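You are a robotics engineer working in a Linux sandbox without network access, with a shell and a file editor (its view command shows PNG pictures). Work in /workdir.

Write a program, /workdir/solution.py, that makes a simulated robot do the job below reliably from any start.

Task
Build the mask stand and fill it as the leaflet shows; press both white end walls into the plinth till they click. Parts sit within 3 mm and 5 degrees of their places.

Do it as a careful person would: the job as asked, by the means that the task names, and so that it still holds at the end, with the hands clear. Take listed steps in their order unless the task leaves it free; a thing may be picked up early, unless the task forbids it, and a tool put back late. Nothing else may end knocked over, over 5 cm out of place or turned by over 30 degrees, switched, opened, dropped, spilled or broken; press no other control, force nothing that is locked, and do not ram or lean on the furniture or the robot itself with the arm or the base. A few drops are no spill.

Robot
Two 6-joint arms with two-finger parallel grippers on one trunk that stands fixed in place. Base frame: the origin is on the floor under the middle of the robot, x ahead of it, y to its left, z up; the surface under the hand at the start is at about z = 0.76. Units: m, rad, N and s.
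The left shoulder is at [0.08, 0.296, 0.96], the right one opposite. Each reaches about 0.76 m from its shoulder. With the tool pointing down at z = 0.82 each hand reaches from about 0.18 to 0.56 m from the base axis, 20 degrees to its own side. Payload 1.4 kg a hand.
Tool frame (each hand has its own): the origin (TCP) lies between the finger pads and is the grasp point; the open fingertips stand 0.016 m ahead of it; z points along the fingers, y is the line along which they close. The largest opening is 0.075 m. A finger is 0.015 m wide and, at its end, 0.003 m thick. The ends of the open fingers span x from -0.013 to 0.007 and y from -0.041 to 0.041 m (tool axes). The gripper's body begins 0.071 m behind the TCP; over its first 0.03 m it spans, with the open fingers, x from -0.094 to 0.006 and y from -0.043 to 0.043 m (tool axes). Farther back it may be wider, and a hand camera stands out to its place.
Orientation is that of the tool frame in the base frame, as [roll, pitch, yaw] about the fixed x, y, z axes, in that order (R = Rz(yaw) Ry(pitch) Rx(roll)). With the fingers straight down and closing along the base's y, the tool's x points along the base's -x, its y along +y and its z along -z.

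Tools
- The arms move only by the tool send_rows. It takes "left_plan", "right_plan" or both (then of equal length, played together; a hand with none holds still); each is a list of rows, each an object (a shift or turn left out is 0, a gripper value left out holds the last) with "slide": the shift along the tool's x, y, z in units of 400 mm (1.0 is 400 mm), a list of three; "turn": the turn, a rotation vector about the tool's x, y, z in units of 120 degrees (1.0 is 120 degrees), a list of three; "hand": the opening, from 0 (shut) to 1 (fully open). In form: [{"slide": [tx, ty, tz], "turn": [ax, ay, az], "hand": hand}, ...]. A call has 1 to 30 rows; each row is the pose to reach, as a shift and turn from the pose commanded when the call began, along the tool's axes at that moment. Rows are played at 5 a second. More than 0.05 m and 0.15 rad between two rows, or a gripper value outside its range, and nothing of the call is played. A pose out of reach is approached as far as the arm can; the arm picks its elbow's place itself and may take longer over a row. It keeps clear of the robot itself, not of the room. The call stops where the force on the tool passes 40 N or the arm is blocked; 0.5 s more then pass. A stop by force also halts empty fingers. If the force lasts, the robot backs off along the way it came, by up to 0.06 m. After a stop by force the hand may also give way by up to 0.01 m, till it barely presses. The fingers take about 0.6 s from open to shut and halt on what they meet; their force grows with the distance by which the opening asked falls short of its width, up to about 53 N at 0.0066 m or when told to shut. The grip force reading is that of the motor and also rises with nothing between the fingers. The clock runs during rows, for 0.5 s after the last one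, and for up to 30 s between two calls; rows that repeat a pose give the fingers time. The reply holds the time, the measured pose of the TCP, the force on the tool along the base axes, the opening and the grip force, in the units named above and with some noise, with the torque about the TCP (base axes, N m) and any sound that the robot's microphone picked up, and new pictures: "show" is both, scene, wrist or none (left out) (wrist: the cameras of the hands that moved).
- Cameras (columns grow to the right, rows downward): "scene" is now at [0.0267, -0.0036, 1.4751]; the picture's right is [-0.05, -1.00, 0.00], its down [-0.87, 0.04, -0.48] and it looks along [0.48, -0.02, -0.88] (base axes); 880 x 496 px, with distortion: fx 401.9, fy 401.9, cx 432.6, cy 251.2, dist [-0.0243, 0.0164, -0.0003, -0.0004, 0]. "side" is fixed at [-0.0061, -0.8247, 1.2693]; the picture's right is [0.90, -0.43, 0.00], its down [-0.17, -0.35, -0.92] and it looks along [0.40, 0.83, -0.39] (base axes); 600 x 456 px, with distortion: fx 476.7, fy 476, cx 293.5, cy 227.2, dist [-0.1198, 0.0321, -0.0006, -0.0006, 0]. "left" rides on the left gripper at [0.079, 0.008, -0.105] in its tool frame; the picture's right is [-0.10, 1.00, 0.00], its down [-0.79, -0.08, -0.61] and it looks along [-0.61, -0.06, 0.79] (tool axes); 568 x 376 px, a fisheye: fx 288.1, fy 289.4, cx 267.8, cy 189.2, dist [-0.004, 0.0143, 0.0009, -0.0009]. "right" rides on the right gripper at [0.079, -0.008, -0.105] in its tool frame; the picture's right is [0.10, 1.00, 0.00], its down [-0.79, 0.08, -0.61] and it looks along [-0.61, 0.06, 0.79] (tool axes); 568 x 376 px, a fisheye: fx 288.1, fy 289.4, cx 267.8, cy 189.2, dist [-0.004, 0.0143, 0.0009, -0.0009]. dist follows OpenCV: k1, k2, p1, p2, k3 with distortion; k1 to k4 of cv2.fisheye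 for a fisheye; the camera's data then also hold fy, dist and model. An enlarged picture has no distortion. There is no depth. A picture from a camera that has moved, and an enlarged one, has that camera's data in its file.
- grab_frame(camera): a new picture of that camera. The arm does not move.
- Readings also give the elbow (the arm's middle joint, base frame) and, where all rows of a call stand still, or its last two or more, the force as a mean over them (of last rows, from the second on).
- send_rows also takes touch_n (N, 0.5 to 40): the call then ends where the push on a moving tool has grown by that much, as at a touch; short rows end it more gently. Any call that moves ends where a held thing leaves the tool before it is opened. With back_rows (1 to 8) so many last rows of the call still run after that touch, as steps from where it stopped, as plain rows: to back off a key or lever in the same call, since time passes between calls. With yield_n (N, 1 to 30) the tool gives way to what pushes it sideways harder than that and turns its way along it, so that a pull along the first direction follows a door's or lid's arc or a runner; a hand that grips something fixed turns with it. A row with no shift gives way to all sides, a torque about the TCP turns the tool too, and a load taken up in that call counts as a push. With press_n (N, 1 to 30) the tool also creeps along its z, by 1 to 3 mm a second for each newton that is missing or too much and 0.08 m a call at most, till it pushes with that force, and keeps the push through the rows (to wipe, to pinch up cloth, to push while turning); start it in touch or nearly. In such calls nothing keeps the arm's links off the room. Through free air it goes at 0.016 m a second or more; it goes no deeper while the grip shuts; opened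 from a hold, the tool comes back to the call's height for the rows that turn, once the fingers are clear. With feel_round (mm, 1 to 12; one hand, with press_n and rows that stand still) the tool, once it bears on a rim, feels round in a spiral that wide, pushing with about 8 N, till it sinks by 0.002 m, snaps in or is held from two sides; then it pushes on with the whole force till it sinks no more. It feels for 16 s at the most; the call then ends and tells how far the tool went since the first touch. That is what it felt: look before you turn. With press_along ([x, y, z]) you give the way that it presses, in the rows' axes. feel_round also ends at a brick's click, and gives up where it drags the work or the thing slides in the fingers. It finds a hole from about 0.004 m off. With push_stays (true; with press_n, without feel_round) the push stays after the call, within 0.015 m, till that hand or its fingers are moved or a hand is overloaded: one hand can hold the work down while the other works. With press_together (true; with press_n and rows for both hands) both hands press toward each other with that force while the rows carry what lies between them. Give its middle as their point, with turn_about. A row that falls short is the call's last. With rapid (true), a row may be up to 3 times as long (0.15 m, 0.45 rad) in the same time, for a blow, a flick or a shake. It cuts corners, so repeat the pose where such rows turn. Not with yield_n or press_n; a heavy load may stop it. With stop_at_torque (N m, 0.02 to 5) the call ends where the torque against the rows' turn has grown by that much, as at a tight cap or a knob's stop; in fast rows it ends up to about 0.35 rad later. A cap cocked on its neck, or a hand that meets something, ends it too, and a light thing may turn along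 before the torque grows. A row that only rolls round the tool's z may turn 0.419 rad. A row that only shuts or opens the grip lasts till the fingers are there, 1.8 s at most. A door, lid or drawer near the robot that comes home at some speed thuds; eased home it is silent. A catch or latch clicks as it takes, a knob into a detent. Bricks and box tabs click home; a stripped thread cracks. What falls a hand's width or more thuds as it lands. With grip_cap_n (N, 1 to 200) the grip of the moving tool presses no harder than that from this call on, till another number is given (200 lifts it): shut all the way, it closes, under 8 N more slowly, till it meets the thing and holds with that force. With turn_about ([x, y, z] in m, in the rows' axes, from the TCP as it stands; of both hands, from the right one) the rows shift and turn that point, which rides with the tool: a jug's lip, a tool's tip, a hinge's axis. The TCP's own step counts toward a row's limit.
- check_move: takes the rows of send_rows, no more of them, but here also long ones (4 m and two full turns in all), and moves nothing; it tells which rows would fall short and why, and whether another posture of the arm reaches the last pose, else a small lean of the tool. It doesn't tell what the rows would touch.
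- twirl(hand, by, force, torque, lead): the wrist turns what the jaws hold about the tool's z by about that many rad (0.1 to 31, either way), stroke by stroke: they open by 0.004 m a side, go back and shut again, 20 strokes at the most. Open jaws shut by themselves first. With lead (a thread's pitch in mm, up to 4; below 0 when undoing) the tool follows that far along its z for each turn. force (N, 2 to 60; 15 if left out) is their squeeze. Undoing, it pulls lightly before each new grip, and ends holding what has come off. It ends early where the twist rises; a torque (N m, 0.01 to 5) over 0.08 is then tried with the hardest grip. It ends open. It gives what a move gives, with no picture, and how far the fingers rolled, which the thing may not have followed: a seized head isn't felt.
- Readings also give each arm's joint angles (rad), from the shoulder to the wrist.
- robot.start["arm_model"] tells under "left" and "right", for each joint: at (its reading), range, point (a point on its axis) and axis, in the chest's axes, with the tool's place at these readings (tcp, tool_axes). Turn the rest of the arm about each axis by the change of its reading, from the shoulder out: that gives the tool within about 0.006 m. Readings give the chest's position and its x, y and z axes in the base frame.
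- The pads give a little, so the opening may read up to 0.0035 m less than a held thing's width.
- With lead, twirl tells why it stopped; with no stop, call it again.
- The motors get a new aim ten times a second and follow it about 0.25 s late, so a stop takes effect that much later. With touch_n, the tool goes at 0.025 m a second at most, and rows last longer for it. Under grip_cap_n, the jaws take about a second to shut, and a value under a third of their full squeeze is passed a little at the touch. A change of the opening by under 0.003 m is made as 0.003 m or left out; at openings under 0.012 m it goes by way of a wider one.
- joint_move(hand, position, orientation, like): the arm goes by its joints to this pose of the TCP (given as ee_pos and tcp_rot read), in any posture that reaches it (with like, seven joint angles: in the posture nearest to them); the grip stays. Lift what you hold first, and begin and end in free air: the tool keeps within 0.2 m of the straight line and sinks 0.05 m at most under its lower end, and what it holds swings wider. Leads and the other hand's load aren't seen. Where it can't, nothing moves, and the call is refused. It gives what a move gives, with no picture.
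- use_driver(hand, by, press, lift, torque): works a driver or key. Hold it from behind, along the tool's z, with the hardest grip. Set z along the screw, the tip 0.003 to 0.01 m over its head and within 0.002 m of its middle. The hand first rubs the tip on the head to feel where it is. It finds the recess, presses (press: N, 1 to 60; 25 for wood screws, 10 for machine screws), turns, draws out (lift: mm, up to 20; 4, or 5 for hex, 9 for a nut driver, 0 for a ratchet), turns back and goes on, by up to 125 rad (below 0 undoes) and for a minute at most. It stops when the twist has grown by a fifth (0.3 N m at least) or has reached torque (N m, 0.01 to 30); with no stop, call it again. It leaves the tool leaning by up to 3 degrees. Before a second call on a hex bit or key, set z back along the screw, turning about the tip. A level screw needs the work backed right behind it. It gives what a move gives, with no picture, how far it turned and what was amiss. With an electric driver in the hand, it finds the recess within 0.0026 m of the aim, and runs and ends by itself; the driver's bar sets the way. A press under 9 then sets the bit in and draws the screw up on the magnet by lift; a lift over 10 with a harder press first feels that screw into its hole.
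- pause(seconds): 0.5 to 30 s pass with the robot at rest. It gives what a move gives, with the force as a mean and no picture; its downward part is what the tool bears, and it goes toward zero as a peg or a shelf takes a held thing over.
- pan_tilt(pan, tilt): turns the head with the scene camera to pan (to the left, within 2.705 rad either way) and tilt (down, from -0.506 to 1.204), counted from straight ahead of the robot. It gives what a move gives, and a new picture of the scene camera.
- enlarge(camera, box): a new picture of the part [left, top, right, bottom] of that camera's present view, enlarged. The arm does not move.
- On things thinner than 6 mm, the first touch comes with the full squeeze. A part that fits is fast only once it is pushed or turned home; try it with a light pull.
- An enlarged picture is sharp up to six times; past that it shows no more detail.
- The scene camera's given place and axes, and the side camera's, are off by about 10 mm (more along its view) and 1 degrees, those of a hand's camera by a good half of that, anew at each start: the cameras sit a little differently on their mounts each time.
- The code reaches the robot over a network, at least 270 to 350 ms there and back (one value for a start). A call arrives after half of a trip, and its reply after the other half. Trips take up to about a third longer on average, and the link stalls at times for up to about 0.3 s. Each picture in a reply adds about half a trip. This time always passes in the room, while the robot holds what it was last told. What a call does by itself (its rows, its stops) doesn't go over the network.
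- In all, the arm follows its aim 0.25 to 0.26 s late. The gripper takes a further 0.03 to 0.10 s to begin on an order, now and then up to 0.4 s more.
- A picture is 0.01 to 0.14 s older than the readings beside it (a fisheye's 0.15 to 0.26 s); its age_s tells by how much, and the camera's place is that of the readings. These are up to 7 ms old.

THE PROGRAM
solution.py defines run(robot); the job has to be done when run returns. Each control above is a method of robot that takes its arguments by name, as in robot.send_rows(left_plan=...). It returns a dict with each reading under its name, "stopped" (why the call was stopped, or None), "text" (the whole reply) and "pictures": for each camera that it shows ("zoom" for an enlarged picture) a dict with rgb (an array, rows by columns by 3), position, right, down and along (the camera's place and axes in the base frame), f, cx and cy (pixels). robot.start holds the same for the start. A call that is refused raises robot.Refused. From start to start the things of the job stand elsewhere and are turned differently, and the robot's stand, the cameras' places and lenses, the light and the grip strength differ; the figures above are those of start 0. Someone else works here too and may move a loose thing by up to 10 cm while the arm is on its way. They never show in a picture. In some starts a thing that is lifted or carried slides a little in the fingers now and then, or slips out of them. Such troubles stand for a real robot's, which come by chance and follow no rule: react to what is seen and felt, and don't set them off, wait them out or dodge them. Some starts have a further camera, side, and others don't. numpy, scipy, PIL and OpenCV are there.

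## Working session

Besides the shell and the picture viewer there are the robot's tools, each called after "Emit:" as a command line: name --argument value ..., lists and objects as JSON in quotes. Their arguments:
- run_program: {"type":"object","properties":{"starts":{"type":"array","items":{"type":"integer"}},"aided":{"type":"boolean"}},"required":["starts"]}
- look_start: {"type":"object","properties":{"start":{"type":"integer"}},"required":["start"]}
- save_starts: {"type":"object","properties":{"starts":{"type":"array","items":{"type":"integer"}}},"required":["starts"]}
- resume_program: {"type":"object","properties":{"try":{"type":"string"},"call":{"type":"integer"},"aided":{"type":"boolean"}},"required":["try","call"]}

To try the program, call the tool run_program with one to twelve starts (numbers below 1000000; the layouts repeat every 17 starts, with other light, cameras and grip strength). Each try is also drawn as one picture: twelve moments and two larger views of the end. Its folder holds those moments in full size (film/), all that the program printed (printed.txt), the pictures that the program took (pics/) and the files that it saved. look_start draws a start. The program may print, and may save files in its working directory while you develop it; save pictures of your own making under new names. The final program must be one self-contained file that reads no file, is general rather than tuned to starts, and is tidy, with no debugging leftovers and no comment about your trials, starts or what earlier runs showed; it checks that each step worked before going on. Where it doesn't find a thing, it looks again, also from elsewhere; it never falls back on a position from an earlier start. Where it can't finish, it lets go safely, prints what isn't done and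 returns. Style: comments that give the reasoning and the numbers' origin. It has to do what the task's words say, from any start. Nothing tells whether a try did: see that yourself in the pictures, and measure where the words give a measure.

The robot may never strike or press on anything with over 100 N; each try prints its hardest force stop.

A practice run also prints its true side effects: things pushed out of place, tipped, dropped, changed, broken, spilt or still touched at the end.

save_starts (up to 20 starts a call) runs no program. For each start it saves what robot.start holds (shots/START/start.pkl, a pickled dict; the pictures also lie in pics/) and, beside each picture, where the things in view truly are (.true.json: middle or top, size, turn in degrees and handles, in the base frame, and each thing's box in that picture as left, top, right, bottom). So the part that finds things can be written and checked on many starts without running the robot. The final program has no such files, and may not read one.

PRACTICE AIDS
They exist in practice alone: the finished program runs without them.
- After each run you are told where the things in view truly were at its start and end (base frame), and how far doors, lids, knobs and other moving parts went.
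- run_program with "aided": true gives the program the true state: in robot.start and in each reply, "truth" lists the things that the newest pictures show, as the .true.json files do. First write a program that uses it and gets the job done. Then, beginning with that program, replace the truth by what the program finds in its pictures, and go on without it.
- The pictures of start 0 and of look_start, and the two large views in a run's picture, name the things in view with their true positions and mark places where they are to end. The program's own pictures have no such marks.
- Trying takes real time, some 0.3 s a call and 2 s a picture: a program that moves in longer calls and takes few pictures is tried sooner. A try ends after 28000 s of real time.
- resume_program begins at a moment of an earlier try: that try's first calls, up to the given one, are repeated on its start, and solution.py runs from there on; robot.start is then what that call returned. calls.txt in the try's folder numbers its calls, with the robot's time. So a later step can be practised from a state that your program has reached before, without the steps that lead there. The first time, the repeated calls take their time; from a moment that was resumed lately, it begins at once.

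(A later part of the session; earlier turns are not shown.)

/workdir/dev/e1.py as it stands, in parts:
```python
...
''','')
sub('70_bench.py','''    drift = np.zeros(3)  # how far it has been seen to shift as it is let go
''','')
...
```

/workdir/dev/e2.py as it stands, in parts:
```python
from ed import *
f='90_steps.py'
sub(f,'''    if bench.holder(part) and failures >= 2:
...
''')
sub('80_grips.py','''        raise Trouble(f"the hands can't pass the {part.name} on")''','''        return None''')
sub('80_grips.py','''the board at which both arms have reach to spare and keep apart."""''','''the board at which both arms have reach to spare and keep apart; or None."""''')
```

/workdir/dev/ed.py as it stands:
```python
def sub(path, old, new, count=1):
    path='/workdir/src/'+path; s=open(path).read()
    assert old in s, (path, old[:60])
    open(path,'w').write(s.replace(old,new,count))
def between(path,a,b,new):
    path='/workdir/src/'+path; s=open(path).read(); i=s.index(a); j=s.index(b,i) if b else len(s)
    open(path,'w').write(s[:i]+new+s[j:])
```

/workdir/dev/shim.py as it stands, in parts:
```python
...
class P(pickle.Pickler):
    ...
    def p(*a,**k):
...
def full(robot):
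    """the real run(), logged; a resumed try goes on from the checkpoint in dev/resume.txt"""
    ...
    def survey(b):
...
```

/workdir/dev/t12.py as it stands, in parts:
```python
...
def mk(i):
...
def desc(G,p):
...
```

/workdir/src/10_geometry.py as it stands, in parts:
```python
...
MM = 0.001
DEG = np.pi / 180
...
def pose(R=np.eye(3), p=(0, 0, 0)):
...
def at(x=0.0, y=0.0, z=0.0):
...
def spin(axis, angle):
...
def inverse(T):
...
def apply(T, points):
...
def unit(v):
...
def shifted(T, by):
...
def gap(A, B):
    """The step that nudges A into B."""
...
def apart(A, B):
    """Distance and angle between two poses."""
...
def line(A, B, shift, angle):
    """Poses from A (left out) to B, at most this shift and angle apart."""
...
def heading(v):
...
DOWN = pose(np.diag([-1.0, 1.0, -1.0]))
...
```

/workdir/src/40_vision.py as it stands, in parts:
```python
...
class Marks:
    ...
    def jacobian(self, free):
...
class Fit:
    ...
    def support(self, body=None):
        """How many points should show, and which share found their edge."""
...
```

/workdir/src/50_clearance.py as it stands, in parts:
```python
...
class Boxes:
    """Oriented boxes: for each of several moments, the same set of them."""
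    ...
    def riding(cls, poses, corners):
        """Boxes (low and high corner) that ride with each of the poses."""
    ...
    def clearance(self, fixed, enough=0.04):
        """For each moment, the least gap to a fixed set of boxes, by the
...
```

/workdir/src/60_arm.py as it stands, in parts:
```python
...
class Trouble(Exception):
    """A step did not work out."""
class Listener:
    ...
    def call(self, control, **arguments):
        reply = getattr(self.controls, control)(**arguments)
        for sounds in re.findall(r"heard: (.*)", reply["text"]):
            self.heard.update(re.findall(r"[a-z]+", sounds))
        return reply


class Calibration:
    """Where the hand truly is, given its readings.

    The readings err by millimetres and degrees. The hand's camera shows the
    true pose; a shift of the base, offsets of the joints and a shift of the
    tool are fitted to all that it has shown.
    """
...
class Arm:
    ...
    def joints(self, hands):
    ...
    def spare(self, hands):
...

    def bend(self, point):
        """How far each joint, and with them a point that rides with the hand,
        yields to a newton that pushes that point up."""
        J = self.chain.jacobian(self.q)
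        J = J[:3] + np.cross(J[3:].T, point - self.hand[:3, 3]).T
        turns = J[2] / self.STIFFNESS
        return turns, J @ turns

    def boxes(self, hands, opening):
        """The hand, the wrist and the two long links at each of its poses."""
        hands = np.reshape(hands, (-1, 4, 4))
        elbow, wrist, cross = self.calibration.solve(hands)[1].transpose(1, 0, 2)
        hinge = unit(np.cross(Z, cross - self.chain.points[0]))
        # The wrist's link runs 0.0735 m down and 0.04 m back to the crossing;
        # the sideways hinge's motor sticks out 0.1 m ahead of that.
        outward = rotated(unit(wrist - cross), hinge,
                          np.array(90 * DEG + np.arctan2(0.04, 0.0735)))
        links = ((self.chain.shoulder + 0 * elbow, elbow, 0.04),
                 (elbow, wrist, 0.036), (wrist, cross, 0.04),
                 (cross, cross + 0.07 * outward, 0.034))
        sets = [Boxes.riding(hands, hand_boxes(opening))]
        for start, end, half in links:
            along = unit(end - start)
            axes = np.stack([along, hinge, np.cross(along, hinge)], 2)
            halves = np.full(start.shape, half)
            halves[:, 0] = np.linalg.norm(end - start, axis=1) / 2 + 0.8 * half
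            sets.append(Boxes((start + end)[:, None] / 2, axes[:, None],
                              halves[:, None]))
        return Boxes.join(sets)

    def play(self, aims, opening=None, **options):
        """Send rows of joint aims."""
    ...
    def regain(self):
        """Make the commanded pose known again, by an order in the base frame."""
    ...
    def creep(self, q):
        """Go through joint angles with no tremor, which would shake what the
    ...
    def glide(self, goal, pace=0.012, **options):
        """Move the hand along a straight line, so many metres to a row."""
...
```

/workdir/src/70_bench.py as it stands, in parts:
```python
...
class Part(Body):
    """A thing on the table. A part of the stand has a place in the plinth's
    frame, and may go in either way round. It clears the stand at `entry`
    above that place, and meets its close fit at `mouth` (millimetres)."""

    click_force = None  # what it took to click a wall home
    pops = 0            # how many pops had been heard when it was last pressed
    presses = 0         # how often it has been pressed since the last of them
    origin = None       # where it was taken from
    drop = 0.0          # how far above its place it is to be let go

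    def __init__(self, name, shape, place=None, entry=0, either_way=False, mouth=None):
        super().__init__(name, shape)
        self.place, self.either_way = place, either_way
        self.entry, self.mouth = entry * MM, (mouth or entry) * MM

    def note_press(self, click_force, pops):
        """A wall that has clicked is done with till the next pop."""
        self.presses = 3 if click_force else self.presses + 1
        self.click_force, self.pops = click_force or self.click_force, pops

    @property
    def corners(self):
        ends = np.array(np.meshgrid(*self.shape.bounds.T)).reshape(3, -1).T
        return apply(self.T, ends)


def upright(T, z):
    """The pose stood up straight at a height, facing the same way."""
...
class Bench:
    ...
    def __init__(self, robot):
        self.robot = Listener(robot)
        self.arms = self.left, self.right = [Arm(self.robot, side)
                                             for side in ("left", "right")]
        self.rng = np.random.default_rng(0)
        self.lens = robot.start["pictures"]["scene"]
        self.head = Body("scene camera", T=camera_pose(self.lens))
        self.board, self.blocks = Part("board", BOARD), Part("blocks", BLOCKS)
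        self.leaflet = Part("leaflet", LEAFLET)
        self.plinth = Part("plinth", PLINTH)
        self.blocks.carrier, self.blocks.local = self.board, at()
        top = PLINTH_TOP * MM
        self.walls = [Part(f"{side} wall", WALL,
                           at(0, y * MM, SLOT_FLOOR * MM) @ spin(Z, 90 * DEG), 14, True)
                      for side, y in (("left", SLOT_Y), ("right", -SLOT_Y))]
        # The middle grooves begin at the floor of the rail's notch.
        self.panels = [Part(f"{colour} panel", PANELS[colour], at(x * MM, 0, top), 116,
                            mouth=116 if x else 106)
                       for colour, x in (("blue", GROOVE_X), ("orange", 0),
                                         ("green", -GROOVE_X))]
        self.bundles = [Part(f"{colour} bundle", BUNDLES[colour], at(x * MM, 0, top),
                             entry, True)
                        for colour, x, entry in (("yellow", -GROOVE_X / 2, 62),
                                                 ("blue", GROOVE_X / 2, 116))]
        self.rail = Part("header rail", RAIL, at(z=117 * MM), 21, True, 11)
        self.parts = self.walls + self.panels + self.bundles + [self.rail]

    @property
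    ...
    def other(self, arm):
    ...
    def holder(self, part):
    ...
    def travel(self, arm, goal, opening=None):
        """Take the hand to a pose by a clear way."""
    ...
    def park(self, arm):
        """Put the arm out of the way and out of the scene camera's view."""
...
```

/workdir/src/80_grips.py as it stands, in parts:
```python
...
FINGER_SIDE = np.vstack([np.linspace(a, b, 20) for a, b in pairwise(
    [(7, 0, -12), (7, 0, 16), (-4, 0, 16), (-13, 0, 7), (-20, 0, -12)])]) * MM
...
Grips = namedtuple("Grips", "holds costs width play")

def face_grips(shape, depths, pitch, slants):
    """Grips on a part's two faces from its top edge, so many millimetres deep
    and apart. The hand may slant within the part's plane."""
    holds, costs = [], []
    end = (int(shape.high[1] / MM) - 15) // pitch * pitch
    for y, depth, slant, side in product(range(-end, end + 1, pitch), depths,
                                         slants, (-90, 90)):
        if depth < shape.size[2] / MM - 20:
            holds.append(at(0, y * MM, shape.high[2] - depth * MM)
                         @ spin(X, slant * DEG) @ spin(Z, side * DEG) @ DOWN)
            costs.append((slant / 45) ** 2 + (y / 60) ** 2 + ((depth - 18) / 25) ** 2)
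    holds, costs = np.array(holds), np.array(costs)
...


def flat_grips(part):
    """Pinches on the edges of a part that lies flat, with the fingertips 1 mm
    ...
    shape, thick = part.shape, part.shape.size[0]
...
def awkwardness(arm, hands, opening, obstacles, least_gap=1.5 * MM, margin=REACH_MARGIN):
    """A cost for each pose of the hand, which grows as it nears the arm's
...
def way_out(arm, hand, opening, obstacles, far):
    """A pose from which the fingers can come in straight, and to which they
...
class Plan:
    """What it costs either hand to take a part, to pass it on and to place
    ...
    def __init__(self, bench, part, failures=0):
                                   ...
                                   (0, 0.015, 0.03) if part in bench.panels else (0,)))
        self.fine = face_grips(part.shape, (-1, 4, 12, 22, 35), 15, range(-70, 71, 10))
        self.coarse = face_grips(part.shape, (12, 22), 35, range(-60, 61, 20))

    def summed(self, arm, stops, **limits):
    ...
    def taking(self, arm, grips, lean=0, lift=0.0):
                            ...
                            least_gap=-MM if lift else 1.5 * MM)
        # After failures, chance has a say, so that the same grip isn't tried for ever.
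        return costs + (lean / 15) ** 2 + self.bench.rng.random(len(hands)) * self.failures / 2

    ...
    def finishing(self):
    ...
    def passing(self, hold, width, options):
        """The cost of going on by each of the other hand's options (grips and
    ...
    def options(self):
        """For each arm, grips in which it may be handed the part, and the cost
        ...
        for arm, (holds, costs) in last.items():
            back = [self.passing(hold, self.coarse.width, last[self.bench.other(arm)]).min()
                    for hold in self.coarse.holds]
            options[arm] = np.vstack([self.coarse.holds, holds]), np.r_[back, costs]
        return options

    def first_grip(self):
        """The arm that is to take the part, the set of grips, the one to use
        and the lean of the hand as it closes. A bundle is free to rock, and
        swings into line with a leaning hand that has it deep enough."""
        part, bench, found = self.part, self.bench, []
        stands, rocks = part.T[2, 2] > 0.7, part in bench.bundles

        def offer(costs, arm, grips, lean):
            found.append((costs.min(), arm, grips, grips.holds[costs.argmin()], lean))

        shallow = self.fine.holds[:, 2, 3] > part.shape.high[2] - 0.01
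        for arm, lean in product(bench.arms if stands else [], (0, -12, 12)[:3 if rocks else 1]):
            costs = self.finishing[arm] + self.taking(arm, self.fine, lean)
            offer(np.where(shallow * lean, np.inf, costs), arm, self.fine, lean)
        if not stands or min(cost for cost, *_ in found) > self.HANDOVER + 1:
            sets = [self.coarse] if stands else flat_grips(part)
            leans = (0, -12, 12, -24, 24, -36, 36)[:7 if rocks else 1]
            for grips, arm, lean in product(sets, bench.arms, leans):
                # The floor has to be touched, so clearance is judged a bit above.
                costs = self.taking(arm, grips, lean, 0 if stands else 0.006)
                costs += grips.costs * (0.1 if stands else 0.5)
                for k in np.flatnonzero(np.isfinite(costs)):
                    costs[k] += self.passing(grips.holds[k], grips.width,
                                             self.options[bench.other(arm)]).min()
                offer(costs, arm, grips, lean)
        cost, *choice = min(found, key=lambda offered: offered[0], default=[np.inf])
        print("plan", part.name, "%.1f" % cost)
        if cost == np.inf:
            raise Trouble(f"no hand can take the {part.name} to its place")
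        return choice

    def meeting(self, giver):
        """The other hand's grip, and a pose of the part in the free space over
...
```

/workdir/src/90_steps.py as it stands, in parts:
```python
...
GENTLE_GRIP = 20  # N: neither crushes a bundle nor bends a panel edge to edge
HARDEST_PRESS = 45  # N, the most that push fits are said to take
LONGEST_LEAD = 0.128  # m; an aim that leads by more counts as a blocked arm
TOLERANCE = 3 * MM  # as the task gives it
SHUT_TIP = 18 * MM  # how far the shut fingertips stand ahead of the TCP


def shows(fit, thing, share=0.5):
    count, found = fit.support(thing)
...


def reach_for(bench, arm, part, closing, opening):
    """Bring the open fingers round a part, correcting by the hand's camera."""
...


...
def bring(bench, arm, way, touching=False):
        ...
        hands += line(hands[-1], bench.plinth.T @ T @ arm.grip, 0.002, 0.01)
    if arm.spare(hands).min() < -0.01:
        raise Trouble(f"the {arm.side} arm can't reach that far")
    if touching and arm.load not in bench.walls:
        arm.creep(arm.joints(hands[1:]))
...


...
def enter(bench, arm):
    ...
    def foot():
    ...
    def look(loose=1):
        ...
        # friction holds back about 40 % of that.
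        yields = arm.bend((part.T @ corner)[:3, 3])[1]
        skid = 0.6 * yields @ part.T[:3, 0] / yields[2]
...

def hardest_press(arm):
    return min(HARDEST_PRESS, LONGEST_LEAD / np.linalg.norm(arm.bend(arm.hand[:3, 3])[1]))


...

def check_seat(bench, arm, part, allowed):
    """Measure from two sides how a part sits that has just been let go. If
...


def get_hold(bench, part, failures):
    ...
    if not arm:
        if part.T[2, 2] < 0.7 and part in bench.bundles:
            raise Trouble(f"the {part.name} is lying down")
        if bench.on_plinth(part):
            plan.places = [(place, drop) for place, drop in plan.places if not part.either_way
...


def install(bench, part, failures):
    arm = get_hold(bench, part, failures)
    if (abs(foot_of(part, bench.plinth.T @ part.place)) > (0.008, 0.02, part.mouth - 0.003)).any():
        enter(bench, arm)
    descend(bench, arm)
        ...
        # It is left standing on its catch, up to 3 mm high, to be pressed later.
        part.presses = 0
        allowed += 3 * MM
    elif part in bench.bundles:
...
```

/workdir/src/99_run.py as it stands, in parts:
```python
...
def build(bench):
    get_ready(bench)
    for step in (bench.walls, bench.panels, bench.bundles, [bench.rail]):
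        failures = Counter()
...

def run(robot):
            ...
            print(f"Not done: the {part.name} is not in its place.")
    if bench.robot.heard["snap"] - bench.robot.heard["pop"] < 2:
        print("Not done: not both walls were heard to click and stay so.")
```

```bash
cd /workdir/dev; cat > e3.py <<'E'
from ed import *
import re
# ---- arm
between('60_arm.py','    def bend(self, point):','    def boxes(','''    def bend(self, force, point):
        """How far each joint, and with them a point that rides with the hand,
        yields to a force on that point. To push with a force, the joints'
        aims have to lead by just as much."""
        J = self.chain.jacobian(self.q)
        J = J[:3] + np.cross(J[3:].T, point - self.hand[:3, 3]).T
        turns = force @ J / self.STIFFNESS
        return turns, turns @ J.T

''')
f='90_steps.py'
sub(f,"arm.bend((part.T @ corner)[:3, 3])[1]","arm.bend(Z, (part.T @ corner)[:3, 3])[1]")
sub(f,"    if arm.spare(hands).min() < -0.01:\n        raise Trouble(f\"the {arm.side} arm can't reach that far\")\n    if touching",
      "    # On these short ways the elbow may be a little straighter than elsewhere.\n    if arm.spare(hands).min() < -0.12:\n        raise Trouble(f\"the {arm.side} arm can't reach that far\")\n    if touching")
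between(f,'def hardest_press(','def check_seat','')
sub(f,'''HARDEST_PRESS = 45  # N, the most that push fits are said to take
LONGEST_LEAD = 0.128  # m; an aim that leads by more counts as a blocked arm
''','')
sub(f,'''SHUT_TIP = 18 * MM  # how far the shut fingertips stand ahead of the TCP
''','')
sub(f,'''        part.presses = 0
''','')
sub(f,'''        if part.T[2, 2] < 0.7 and part in bench.bundles:
            raise Trouble(f"the {part.name} is lying down")
''','')
sub(f,'''def install(bench, part, failures):
''','''def install(bench, part, failures):
    if part in bench.bundles and not bench.holder(part):
        stand_up(bench, part)
''')
between('70_bench.py','    pops = 0 ','    origin = None','')
between('70_bench.py','    def note_press(','    @property\n    def corners','')
sub('70_bench.py','''        self.parts = self.walls + self.panels + self.bundles + [self.rail]
''','''        self.steps = self.walls, self.panels, self.bundles, [self.rail]
        self.parts = sum(self.steps, [])
        self.pops = 0  # how many had been heard when the walls were last pressed
''')
sub('99_run.py',"for step in (bench.walls, bench.panels, bench.bundles, [bench.rail]):","for step in bench.steps:")
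sub('99_run.py','''bench.robot.heard["snap"] - bench.robot.heard["pop"] < 2''','bench.robot.latched < 2')
sub('60_arm.py','''        return reply


class Calibration''','''        return reply

    @property
    def latched(self):
        """How many catches hold: each takes with a snap and springs with a pop."""
        return self.heard["snap"] - self.heard["pop"]


class Calibration''')
# ---- grips
f='80_grips.py'
between(f,'def face_grips(','def flat_grips','''def face_grips(shape, edges, depths, pitch, slants):
    """Grips on a part's two faces over some of its edges (0 is the top, 180
    the foot), so many millimetres deep and apart. The hand may slant within
    the part's plane."""
    holds, costs = [], []
    for edge in edges:
        frame = at(*shape.middle) @ spin(X, edge * DEG)
        _, long, high = abs(frame[:3, :3]) @ shape.size / 2 / MM
        end = (round(long) - 15) // pitch * pitch
        for y, depth, slant, side in product(range(-end, end + 1, pitch), depths,
                                             slants, (-90, 90)):
            if depth < 2 * high - 20:
                holds.append(frame @ at(0, y * MM, (high - depth) * MM)
                             @ spin(X, slant * DEG) @ spin(Z, side * DEG) @ DOWN)
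                costs.append((slant / 45) ** 2 + (y / 60) ** 2 + ((depth - 18) / 25) ** 2)
    holds, costs = np.array(holds), np.array(costs)
    hand = Boxes.riding(holds, np.vstack([HAND_BODY, HAND_CAMERA]))
    clear = hand.clearance(Boxes.riding(at(), shape.bounds), 0.01) > 5 * MM
    return Grips(holds[clear], costs[clear], shape.size[0], 0.012)


''')
sub(f,'''        self.fine = face_grips(part.shape, (-1, 4, 12, 22, 35), 15, range(-70, 71, 10))
        self.coarse = face_grips(part.shape, (12, 22), 35, range(-60, 61, 20))
''','''        self.fine = face_grips(part.shape, [0], (-1, 4, 12, 22, 35), 15, range(-70, 71, 10))
        self.coarse = face_grips(part.shape, [0], (12, 22, 35), 30, range(-60, 61, 20))
        self.between = face_grips(part.shape, (0, 90, 180, 270), [22], 30, range(-40, 41, 20))
''')
sub(f,'''            back = [self.passing(hold, self.coarse.width, last[self.bench.other(arm)]).min()
                    for hold in self.coarse.holds]
            options[arm] = np.vstack([self.coarse.holds, holds]), np.r_[back, costs]
''','''            back = [self.passing(hold, self.fine.width, last[self.bench.other(arm)]).min()
                    for hold in self.between.holds] + self.between.costs / 2
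            options[arm] = np.vstack([self.between.holds, holds]), np.r_[back, costs]
''')
between(f,'    def first_grip(self):','    def meeting(','''    def first_grip(self):
        """The arm that is to take the part, the set of grips, the one to use
        and the lean of the hand as it closes. A bundle is free to rock, and
        swings into line with a leaning hand."""
        part, bench = self.part, self.bench
        stands = part.T[2, 2] > 0.7
        leans = (0, -12, 12, -24, 24, -36, 36) if part in bench.bundles else (0,)
        least, choice = np.inf, None
        for arm, lean in product(bench.arms if stands else [], leans[:3]):
            costs = self.finishing[arm] + self.taking(arm, self.fine, lean)
            if costs.min() < least:
                least, choice = costs.min(), (arm, self.fine, self.fine.holds[costs.argmin()], lean)
        for grips, arm, lean in product([self.coarse] if stands else flat_grips(part),
                                        bench.arms if least > self.HANDOVER + 1 else [], leans):
            # The floor has to be touched, so clearance is judged a bit above.
            costs = self.taking(arm, grips, lean, 0 if stands else 0.006)
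            costs += grips.costs * (0.2 if stands else 0.5)
            for k in np.argsort(costs):
                if costs[k] + self.HANDOVER + 1 >= least:
                    break
                cost = costs[k] + self.passing(grips.holds[k], grips.width,
                                               self.options[bench.other(arm)]).min()
                if cost < least:
                    least, choice = cost, (arm, grips, grips.holds[k], lean)
        print("plan", part.name, "%.1f" % least)
        if not choice:
            raise Trouble(f"no hand can take the {part.name} to its place")
        return choice

''')
sub(f,'''        # After failures, chance has a say''','''        if lean:
            # The more the hand leans, the deeper the far finger has to get hold.
            room = self.part.shape.high[1:] - abs(grips.holds[:, 1:3, 3])
            costs[(room < np.array([25, 0.85 * abs(lean)]) * MM).any(1)] = np.inf
        # After failures, chance has a say''')
open('/workdir/src/87_fingertips.py','w').write('''

# --------------------------------------------- working with the fingertips

# The shut fingers in the tool's frame: they stand 2 mm further out than open
# ones, and are 5 mm thick together at their end and a third more for each
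# millimetre behind it.
SHUT_FINGERS = np.vstack([FINGER_SIDE + 2 * MM * Z + np.outer(
    side * (2.5 * MM + (16 * MM - FINGER_SIDE[:, 2]) / 6), Y) for side in (-1, 1)])
TIP = np.array([1.5, 0, 18]) * MM
HARDEST_PRESS = 42  # N of lead; friction takes a tenth, and the robot stops at 40
LONGEST_LEAD = 0.128  # m; an aim that leads by more counts as a blocked arm


def shows(fit, thing, share=0.5):
    count, found = fit.support(thing)
    return count >= 25 and found >= share


def touching(turns, spot, normal, among=True):
    """Poses of the hand, so turned, that have their fingertips over a spot and
    just touch the plane through it. Only some points of the fingers may count."""
    heights = (SHUT_FINGERS - TIP) @ turns[:, :3, :3].transpose(0, 2, 1) @ normal
    hands = turns.copy()
    hands[:, :3, 3] = (spot - turns[:, :3, :3] @ TIP
                       - np.outer(np.where(among, heights, 0).min(1), normal))
    return hands


def fingerings(bench, wall, arm):
    """Ways to press on a wall, the best first: their costs, how far each is
    off the wall's middle, and the hand's poses. Off the middle it takes up to
    twice the force, so the floor of the notch is the place for one hand."""
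    ways = []
    for y, z, along, yaws in ((0, 120, 8, (0, 180)), (-28, 130, 15, range(0, 360, 45)),
                              (28, 130, 15, range(0, 360, 45))):
        leans = np.array(list(product(along * np.arange(-2, 3), range(-45, 46, 15), yaws)))
        hands = wall.T @ touching(np.array([spin(X, a) @ spin(Y, b) @ spin(Z, c) @ DOWN
                                            for a, b, c in leans * DEG]),
                                  np.array([0, y, z]) * MM, Z)
        obstacles = bench.obstacles(arm, [wall], parked=True)
        costs = (abs(y) / 10 + (leans[:, 0] / 1.5 / along) ** 2 + (leans[:, 1] / 25) ** 2
                 + sum(awkwardness(arm, at(z=z) @ hands, 0, obstacles) for z in (0.002, 0.03)))
        ways += [(cost, y, hand) for cost, hand in zip(costs, hands) if cost < np.inf]
    return sorted(ways, key=lambda way: way[0])


def choose_fingers(bench, wall, both):
    """The hands that are to press, with their poses: the handiest one, or
    one on either side of the notch if both are asked for and have room."""
    ways = {arm: fingerings(bench, wall, arm) for arm in bench.arms}
    pairs = [pair for pair in product(*ways.values()) if both and pair[0][1] * pair[1][1] < 0]
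    for pair in sorted(pairs, key=lambda pair: pair[0][0] + pair[1][0])[:3000]:
        hands = dict(zip(bench.arms, (hand for *_, hand in pair)))
        # Each has to get past the other on its way down.
        if bench.left.boxes([at(z=z) @ hands[bench.left] for z in (-0.02, 0, 0.02)], 0).clearance(
                bench.right.boxes(hands[bench.right], 0)).min() > 0.012:
            return hands
    best = [(found[0][0], arm, found[0][2]) for arm, found in ways.items() if found]
    if not best:
        raise Trouble(f"no hand can press on the {wall.name}")
    return dict([min(best, key=lambda way: way[0])[1:]])


def press_down(bench, arms, most):
    """Press straight down, harder each time, till a click is heard. Returns
    the force that it took. An outstretched arm is too soft for the full force."""
    rests = {arm: arm.q + arm.sag for arm in arms}
    levers = {arm: arm.bend(-Z, apply(arm.hand, TIP))[0] for arm in arms}
    limits = {arm: min(most, LONGEST_LEAD / np.linalg.norm(arm.bend(Z, arm.hand[:3, 3])[1]))
              for arm in arms}
    forces, clicks = dict.fromkeys(arms, 0), bench.robot.heard["snap"]
    for step, arm in product(range(12, 48, 4), arms):
        if forces[arm] < limits[arm]:
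            ramp = np.linspace(forces[arm], min(step, limits[arm]), 4)[[1, 2, 3, 3, 3]]
            forces[arm] = ramp[-1]
            with suppress(Trouble):  # the robot may stop a hard push by itself
                arm.play(rests[arm] + np.outer(ramp, levers[arm]))
            print("push", round(ramp[-1]), [a.reply and arm.reply[a.side + "_contact_force"] for a in arms])
        if bench.robot.heard["snap"] > clicks or arm.adrift:
            break
    for arm in arms:
        # Near its limit the arm may also give up its aim without a word.
        if arm.adrift or apart(arm.order, arm.read)[0] > 0.8 * LONGEST_LEAD:
            arm.regain()
        arm.play(np.array([rests[arm]] * 2))
    return sum(forces.values()) if bench.robot.heard["snap"] > clicks else None


def press_on(bench, wall, most, both):
    spots = {arm: inverse(wall.T) @ hand for arm, hand in choose_fingers(bench, wall, both).items()}
    for arm in bench.arms:
        if len(spots) > 1 or arm not in spots:
            bench.park(arm)
    for arm, spot in spots.items():
        bench.travel(arm, at(z=0.025) @ wall.T @ spot, 0)
        bench.look(arm, [bench.plinth, wall], np.vstack([wall.corners, bench.plinth.corners]))
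        # The fingers settle 6 mm over the wall's top, and creep down from there.
        hover = at(z=wall.shape.high[2] + 0.006 - apply(spot, TIP)[2]) @ wall.T @ spot
        for allowed in (0.7, 1.0, 1.3):
            arm.glide(hover, 0.005)
            if np.linalg.norm(gap(hover, arm.hand)[:2]) < allowed * MM:
                break
    for arm, spot in spots.items():
        arm.creep(arm.joints(line(arm.hand, at(z=-0.003) @ wall.T @ spot, 0.002, 0.01)))
        print("touch", arm.side, apply(spot, TIP) / MM, spot[:3, 2], gap(wall.T @ spot, arm.hand)[:3] / MM)
    resting = {arm: arm.hand for arm in spots}
    force = press_down(bench, list(spots), most if len(spots) == 1 else 28)
    wall.click_force = force or wall.click_force
    for arm, hand in resting.items():
        arm.creep(arm.joints(line(hand, at(z=0.025) @ hand, 0.005, 0.01)))
    print("again", wall.name, len(spots), force)


def click_walls(bench):
    """See to it that both walls have clicked and stay so.

    A nudge at a wall's top can spring its catch. That is heard as a pop but
    can't be seen, so after a pop both walls are pressed again. One that is
    home stays silent, and is pressed harder only while a click is still owing.
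    """
    robot, silent = bench.robot, bench.walls
    for attempt in range(6):
        if robot.latched >= 2 and robot.heard["pop"] == bench.pops:
            return
        for wall in silent:
            before = robot.latched
            most = HARDEST_PRESS if attempt else (wall.click_force or np.inf) + 8
            try:
                press_on(bench, wall, min(most, HARDEST_PRESS), both=attempt % 2)
            except Trouble as trouble:
                print("trouble", trouble)
                survey(bench)
            if robot.latched > before:
                silent = [other for other in silent if other is not wall]
            if attempt and robot.latched >= 2:
                break
        silent, bench.pops = silent or bench.walls, robot.heard["pop"]
    if robot.latched < 2:
        raise Trouble("the walls don't both click")


def lying(bench, part):
    """The board's far edge, the pose of a lying bundle as seen from there,
    and the two lower corners of its foot, the nearer one first. Top and foot
    are alike, so the side towards the board is taken for the foot."""
    edge, middle = bench.board.T @ at(BOARD.high[0]), at(*part.shape.middle)
    T = max((inverse(edge) @ part.T @ middle @ flip @ inverse(middle)
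             for flip in [at()] + [spin(axis, np.pi) for axis in (X, Y, Z)]),
            key=lambda T: T[0, 2] - T[2, 0])
    part.T = edge @ T
    corners = apply(T, part.shape.high * [[1, -1, 0], [1, 1, 0]])
    return edge, T, corners[np.argsort(corners[:, 0])]


def turned_about(point, axis, angle):
    return at(*point) @ spin(axis, angle) @ at(*-point)


# A stroke of the fingers: the spot on a bundle's side where they bear and that
# side's normal, the poses that the bundle goes through, and the force in each.
Stroke = namedtuple("Stroke", "spot normal poses forces")


def shove(bench, part):
    """The stroke that lays a bundle square to the board's far edge and just
    beyond it. Where the leaflet leaves no room, it goes sideways instead."""
    edge, T, corners = lying(bench, part)
    long, yaw = part.shape.high[1], heading(T[:3, 1]) - 90 * DEG
    # A bar that is pushed near one end turns about the far third of its length.
    pivot = np.array([0.3, 0.7]) @ corners
    ahead = max(0.008 - pivot[0], 0)
    goal = at(ahead) @ turned_about(pivot, Z, -yaw) @ T
    lever = long ** 2 / 3 * yaw / max(goal[0, 3] - T[0, 3], MM)
    spot, normal = np.clip(-lever, 0.02 - long, long - 0.02) * Y, -Z
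    leaflet = bench.leaflet
    if leaflet.T is not None and Boxes.riding(edge @ goal, part.shape.bounds).clearance(
            Boxes.riding(leaflet.T, LEAFLET.bounds))[0] < 0.003:
        sheet, own = (apply(inverse(edge), thing.corners)[:, 1] for thing in (leaflet, part))
        side = -np.sign(sheet.mean())  # where the board goes on further
        far = min((side * sheet).max() + 0.012 - (side * own).min(), 0.09)
        goal = T @ at(y=side * far)
        spot, normal = part.shape.middle - side * long * Y, -side * Y
    poses = edge @ np.array([T] + line(T, goal, 0.003, 0.03))
    return Stroke(spot, normal, poses, np.zeros((len(poses), 3)))


def tip_up(bench, part):
    """The stroke that draws a bundle's foot square against the board's edge
    and tips it up over that. A push of 4 N, several times its weight, keeps
    it clamped between the edge and the fingers."""
    edge, T, corners = lying(bench, part)
    rise, yaw = np.arcsin(T[2, 2]), heading(T[:3, 1]) - 90 * DEG
    slide = max(corners[0, 0] - BOARD_THICK * MM * np.tan(rise), 0)
    poses = [T] + line(T, at(-slide) @ T, 0.003, 1)
    poses += [turned_about(corners[0] - slide * X, Z, -angle) @ poses[-1]
              for angle in np.linspace(0, yaw, int(abs(yaw) / 0.02) + 2)[1:]]
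    # It will stand a third over the edge and topple outward from 7 degrees
    # on, also on the rebound from a swing inward. So it is left 2 degrees short.
    tipping = [spin(Y, -angle) @ poses[-1] for angle in np.linspace(0, 88 * DEG - rise, 36)]
    sizes = np.r_[np.zeros(len(poses)), np.linspace(0, 4, 5), np.full(36, 4), np.linspace(4, 1, 4)]
    poses = np.array(poses + tipping[:1] * 5 + tipping + tipping[-1:] * 4)
    spot = part.shape.high[2] * Z - 0.003 * X
    towards = -unit((poses[:, :3, :3] @ spot + poses[:, :3, 3]) * [1, 0, 1]) @ edge[:3, :3].T
    return Stroke(spot, Z, edge @ poses, sizes[:, None] * towards)


def stroking(part, stroke, T, turns):
    """The poses of the hand, so turned, while the bundle is in a pose."""
    turns = inverse(T) @ turns
    beside = ((SHUT_FINGERS - TIP) @ turns[:, 0, :3].T).T + stroke.spot[0] > part.shape.low[0]
    return T @ touching(turns, stroke.spot, stroke.normal, beside)


def choose_stroker(bench, part, stroke):
    """The arm for a stroke, and how its hand is turned throughout. It has to
    lean forward to reach, but the less its fingers overhang the better."""
    found, first = [], stroke.poses[0]
    body = np.vstack([HAND_BODY, HAND_CAMERA])
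    for arm in bench.arms:
        bearing = heading(first[:3, 3] - arm.chain.shoulder)
        turns = np.array([spin(Z, bearing + swing * DEG) @ spin(Y, -tilt * DEG)
                          @ spin(Z, yaw * DEG) @ DOWN for swing, tilt, yaw in product(
                              range(-40, 41, 20), range(0, 61, 5), range(-90, 91, 30))])
        obstacles = bench.obstacles(arm, [part], parked=True)
        hands = stroking(part, stroke, first, turns)
        overhang = (apply(inverse(first) @ hands, TIP) - stroke.spot) @ stroke.normal
        costs = (overhang / 0.007) ** 2 + awkwardness(arm, at(z=0.03) @ hands, 0, obstacles)
        for T in stroke.poses[np.linspace(0, len(stroke.poses) - 1, 5).astype(int)]:
            can = np.isfinite(costs)
            if can.any():
                hands = stroking(part, stroke, T, turns[can])
                room = Boxes.riding(hands, body).clearance(Boxes.riding(T, part.shape.bounds))
                costs[can] += np.where(room > 0.006, awkwardness(arm, hands, 0, obstacles, -MM) / 2, np.inf)
        found.append((costs.min(), arm, turns[costs.argmin()]))
    cost, arm, turn = min(found, key=lambda way: way[0])
    print("stroker", arm.side, "%.1f" % cost, turn[:3, 2], turn[:3, 0])
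    if cost == np.inf:
        raise Trouble(f"no hand can get at the lying {part.name}")
    return arm, turn[None]


def make_stroke(bench, part, kind):
    arm, turn = choose_stroker(bench, part, kind(bench, part))

    def ready():
        """The stroke as things now stand, and a pose 4 mm short of its start."""
        stroke = kind(bench, part)
        start = stroking(part, stroke, part.T, turn)[0]
        return stroke, shifted(start, 0.004 * part.T[:3, :3] @ stroke.normal)

    bench.park(bench.other(arm))
    bench.travel(arm, way_out(arm, ready()[1], 0, bench.obstacles(arm), 0.045), 0)
    if not shows(bench.look(arm, [part], part.corners), part):
        raise Trouble(f"the {part.name} is not where it was")
    stroke, start = ready()
    for allowed in (1.5, 2, 3):
        arm.glide(start, 0.005)
        print("start", gap(start, arm.hand)[:3] / MM)
        if apart(arm.hand, start)[0] < allowed * MM:
            break
    hands = np.vstack([stroking(part, stroke, T, turn) for T in stroke.poses])
    q = arm.joints(hands) + arm.bend(stroke.forces, apply(arm.hand, TIP))[0]
    arm.creep(q)
    print("end", gap(hands[-1], arm.hand)[:3] / MM)
    part.T = stroke.poses[-1]
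    clear = shifted(hands[-1], 0.01 * part.T[:3, :3] @ stroke.normal)
    arm.creep(arm.joints(line(hands[-1], clear, 0.001, 1)))
    arm.creep(arm.joints(line(clear, way_out(arm, clear, 0, bench.obstacles(arm), 0.035), 0.005, 1)))


def stand_up(bench, part):
    """A bundle that lies flat is too big for the fingers. It is stood up
    against the 10 mm step at the board's far edge."""
    for _ in range(8):
        if part.T is None:
            raise Trouble(f"the {part.name} is not to be seen")
        if part.T[2, 2] > 0.7:
            return
        _, T, corners = lying(bench, part)
        on_board = corners[0, 0] < 0 and corners[0, 2] > -BOARD_THICK * MM / 2
        askew = abs(T[0, 1]) > np.sin(16 * DEG)
        print("lying", corners.ravel() / MM, T[:3, 2])
        make_stroke(bench, part, shove if on_board or askew else tip_up)
        part.T = None
        survey(bench)
    raise Trouble(f"the {part.name} does not stand up")
''')
between('90_steps.py','def shows(','def reach_for','')
E
python3 e3.py; grep -n "def apply" -A6 ../src/10_geometry.py; grep -n "def unit" -A3 ../src/10_geometry.py; grep -n "def inverse" -A6 ../src/10_geometry.py; cat > t29.py <<'E'
from t12 import *
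for i in map(int,sys.argv[1:]):
    b=mk(i); p=[p for p in b.bundles if p.T[2,2]<.9][0]; print('---',i)
    for o in b.walls+b.panels+([b.bundles[0]] if p is b.bundles[1] else []): o.T=b.plinth.T@o.place
    for n in range(4):
        _,T,c=lying(b,p); on=c[0,0]<0 and c[0,2]>-.005; ask=abs(T[0,1])>np.sin(16*DEG)
        kind=shove if on or ask else tip_up; s=kind(b,p); t=time.time()
        print(kind.__name__,c.ravel()/MM,s.spot/MM,len(s.poses),s.poses[-1][:3,3]-s.poses[0][:3,3])
        try: choose_stroker(b,p,s)
        except Trouble as e: print(e)
        p.T=s.poses[-1]
        if kind is tip_up: break
        _,T,c=lying(b,p)
        if c[0,0]>0: p.T=at(*p.T[:2,3],.776)@spin(Z,heading(p.T[:3,1])-90*DEG)@spin(Y,90*DEG)
    p.T=upright(p.T,BOARD_Z); print(p.T[:3,3]); arm,g,h,l=Plan(b,p).first_grip(); print(arm.side,desc(h,p),l,'%.0fs'%(time.time()-t))
E
python3 t29.py 0 5 12 13 15 16
```

```text
48:def apply(T, points):
49-    return np.asarray(points) @ T[:3, :3].T + T[:3, 3]
50-
51-
52-def unit(v):
53-    return v / (np.linalg.norm(v, axis=-1, keepdims=True) + 1e-12)
54-
52:def unit(v):
53-    return v / (np.linalg.norm(v, axis=-1, keepdims=True) + 1e-12)
54-
55-
44:def inverse(T):
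45-    return pose(T[:3, :3].T, -T[:3, :3].T @ T[:3, 3])
46-
47-
48-def apply(T, points):
49-    return np.asarray(points) @ T[:3, :3].T + T[:3, 3]
50-
--- 0
tip_up [ -0.  114.5 -10.5  -0.  289.5 -10.5] [-3.  0. 92.] 48 [-0.01  0.   -0.01]Traceback (most recent call last):
  File "/workdir/dev/t29.py", line 9, in <module>
    try: choose_stroker(b,p,s)
         ~~~~~~~~~~~~~~^^^^^^^
  File "/workdir/src/87_fingertips.py", line 227, in choose_stroker
    overhang = (apply(inverse(first) @ hands, TIP) - stroke.spot) @ stroke.normal
                ~~~~~^^^^^^^^^^^^^^^^^^^^^^^^^^^^^
  File "/workdir/src/10_geometry.py", line 49, in apply
    return np.asarray(points) @ T[:3, :3].T + T[:3, 3]
           ~~~~~~~~~~~~~~~~~~~~~~~~~~~~~~~~~^~~~~~~~~~
ValueError: operands could not be broadcast together with shapes (4,3) (3,4) 
```

```bash
cd /workdir/dev; python3 - <<'E'
from ed import *
f='87_fingertips.py'
sub(f,"(apply(inverse(first) @ hands, TIP) - stroke.spot) @ stroke.normal","((inverse(first) @ hands @ at(*TIP))[:, :3, 3] - stroke.spot) @ stroke.normal")
sub(f,"-unit((poses[:, :3, :3] @ spot + poses[:, :3, 3]) * [1, 0, 1])","-unit((poses @ at(*spot))[:, :3, 3] * [1, 0, 1])")
E
python3 t29.py 0 5 12 13 15 16
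```

```text
--- 0
tip_up [ -0.  114.5 -10.5  -0.  289.5 -10.5] [-3.  0. 92.] 48 [-0.01  0.   -0.01]
stroker left inf [ 0.  0. -1.] [0.81 0.58 0.  ]
no hand can get at the lying blue bundle
[0.51 0.18 0.77]
plan blue bundle 2.2
left y15 d-1 sl-20 0 1s
--- 5
shove [-14.58 116.27   0.4   21.81 287.45   0.4 ] [ 0.  0. 46.] 2 [0. 0. 0.]
stroker left 0.9 [ 0.63 -0.14 -0.77] [-0.19  0.93 -0.32]
shove [-14.58 116.27   0.4   21.81 287.45   0.4 ] [ 0.  0. 46.] 2 [0. 0. 0.]
stroker left 0.9 [ 0.63 -0.14 -0.77] [-0.19  0.93 -0.32]
shove [-14.58 116.27   0.4   21.81 287.45   0.4 ] [ 0.  0. 46.] 2 [0. 0. 0.]
stroker left 0.9 [ 0.63 -0.14 -0.77] [-0.19  0.93 -0.32]
shove [-14.58 116.27   0.4   21.81 287.45   0.4 ] [ 0.  0. 46.] 2 [0. 0. 0.]
stroker left 0.9 [ 0.63 -0.14 -0.77] [-0.19  0.93 -0.32]
[0.58 0.18 0.77]
plan blue bundle 5.3
right y-60 d12 sl60 0 21s
--- 12
tip_up [  2.03 -33.31 -10.32   4.65 116.66 -10.32] [-3.  0. 85.] 48 [-0.01 -0.   -0.01]
stroker left 5.4 [ 0.57 -0.09 -0.82] [-0.16 -0.99 -0.  ]
[0.56 0.02 0.77]
plan yellow bundle 2.6
left y15 d4 sl-50 0 1s
--- 13
tip_up [  7.72 155.6  -11.27  16.88 330.36 -11.27] [-3.  0. 92.] 51 [-0.01 -0.   -0.  ]
stroker left 1.4 [ 0.26 -0.01 -0.97] [-0.05 -1.   -0.  ]
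[0.52 0.27 0.77]
plan blue bundle 2.1
left y0 d-1 sl-20 0 1s
--- 15
tip_up [  4.06 -25.   -11.67   4.06 125.   -11.67] [-3.  0. 85.] 48 [-0.  0. -0.]
stroker left 5.4 [ 0.74 -0.21 -0.64] [-0.28 -0.96 -0.  ]
[0.67 0.13 0.77]
plan yellow bundle 8.6
left y0 d22 sl-60 -24 7s
--- 16
shove [ -9.53 231.18  -1.25  61.65 391.05  -1.25] [ 0.  67.5  0. ] 15 [ 0.01 -0.    0.  ]
stroker left 1.2 [ 0.45  0.54 -0.71] [-0.45 -0.54 -0.71]
tip_up [ 41.41 220.59 -10.5   41.41 395.59 -10.5 ] [-3.  0. 92.] 61 [-0.05  0.   -0.01]
stroker left 4.1 [ 0.37  0.21 -0.91] [ 0.03 -0.98 -0.21]
[0.51 0.39 0.77]
plan blue bundle 2.0
left y0 d-1 sl20 0 1s
```

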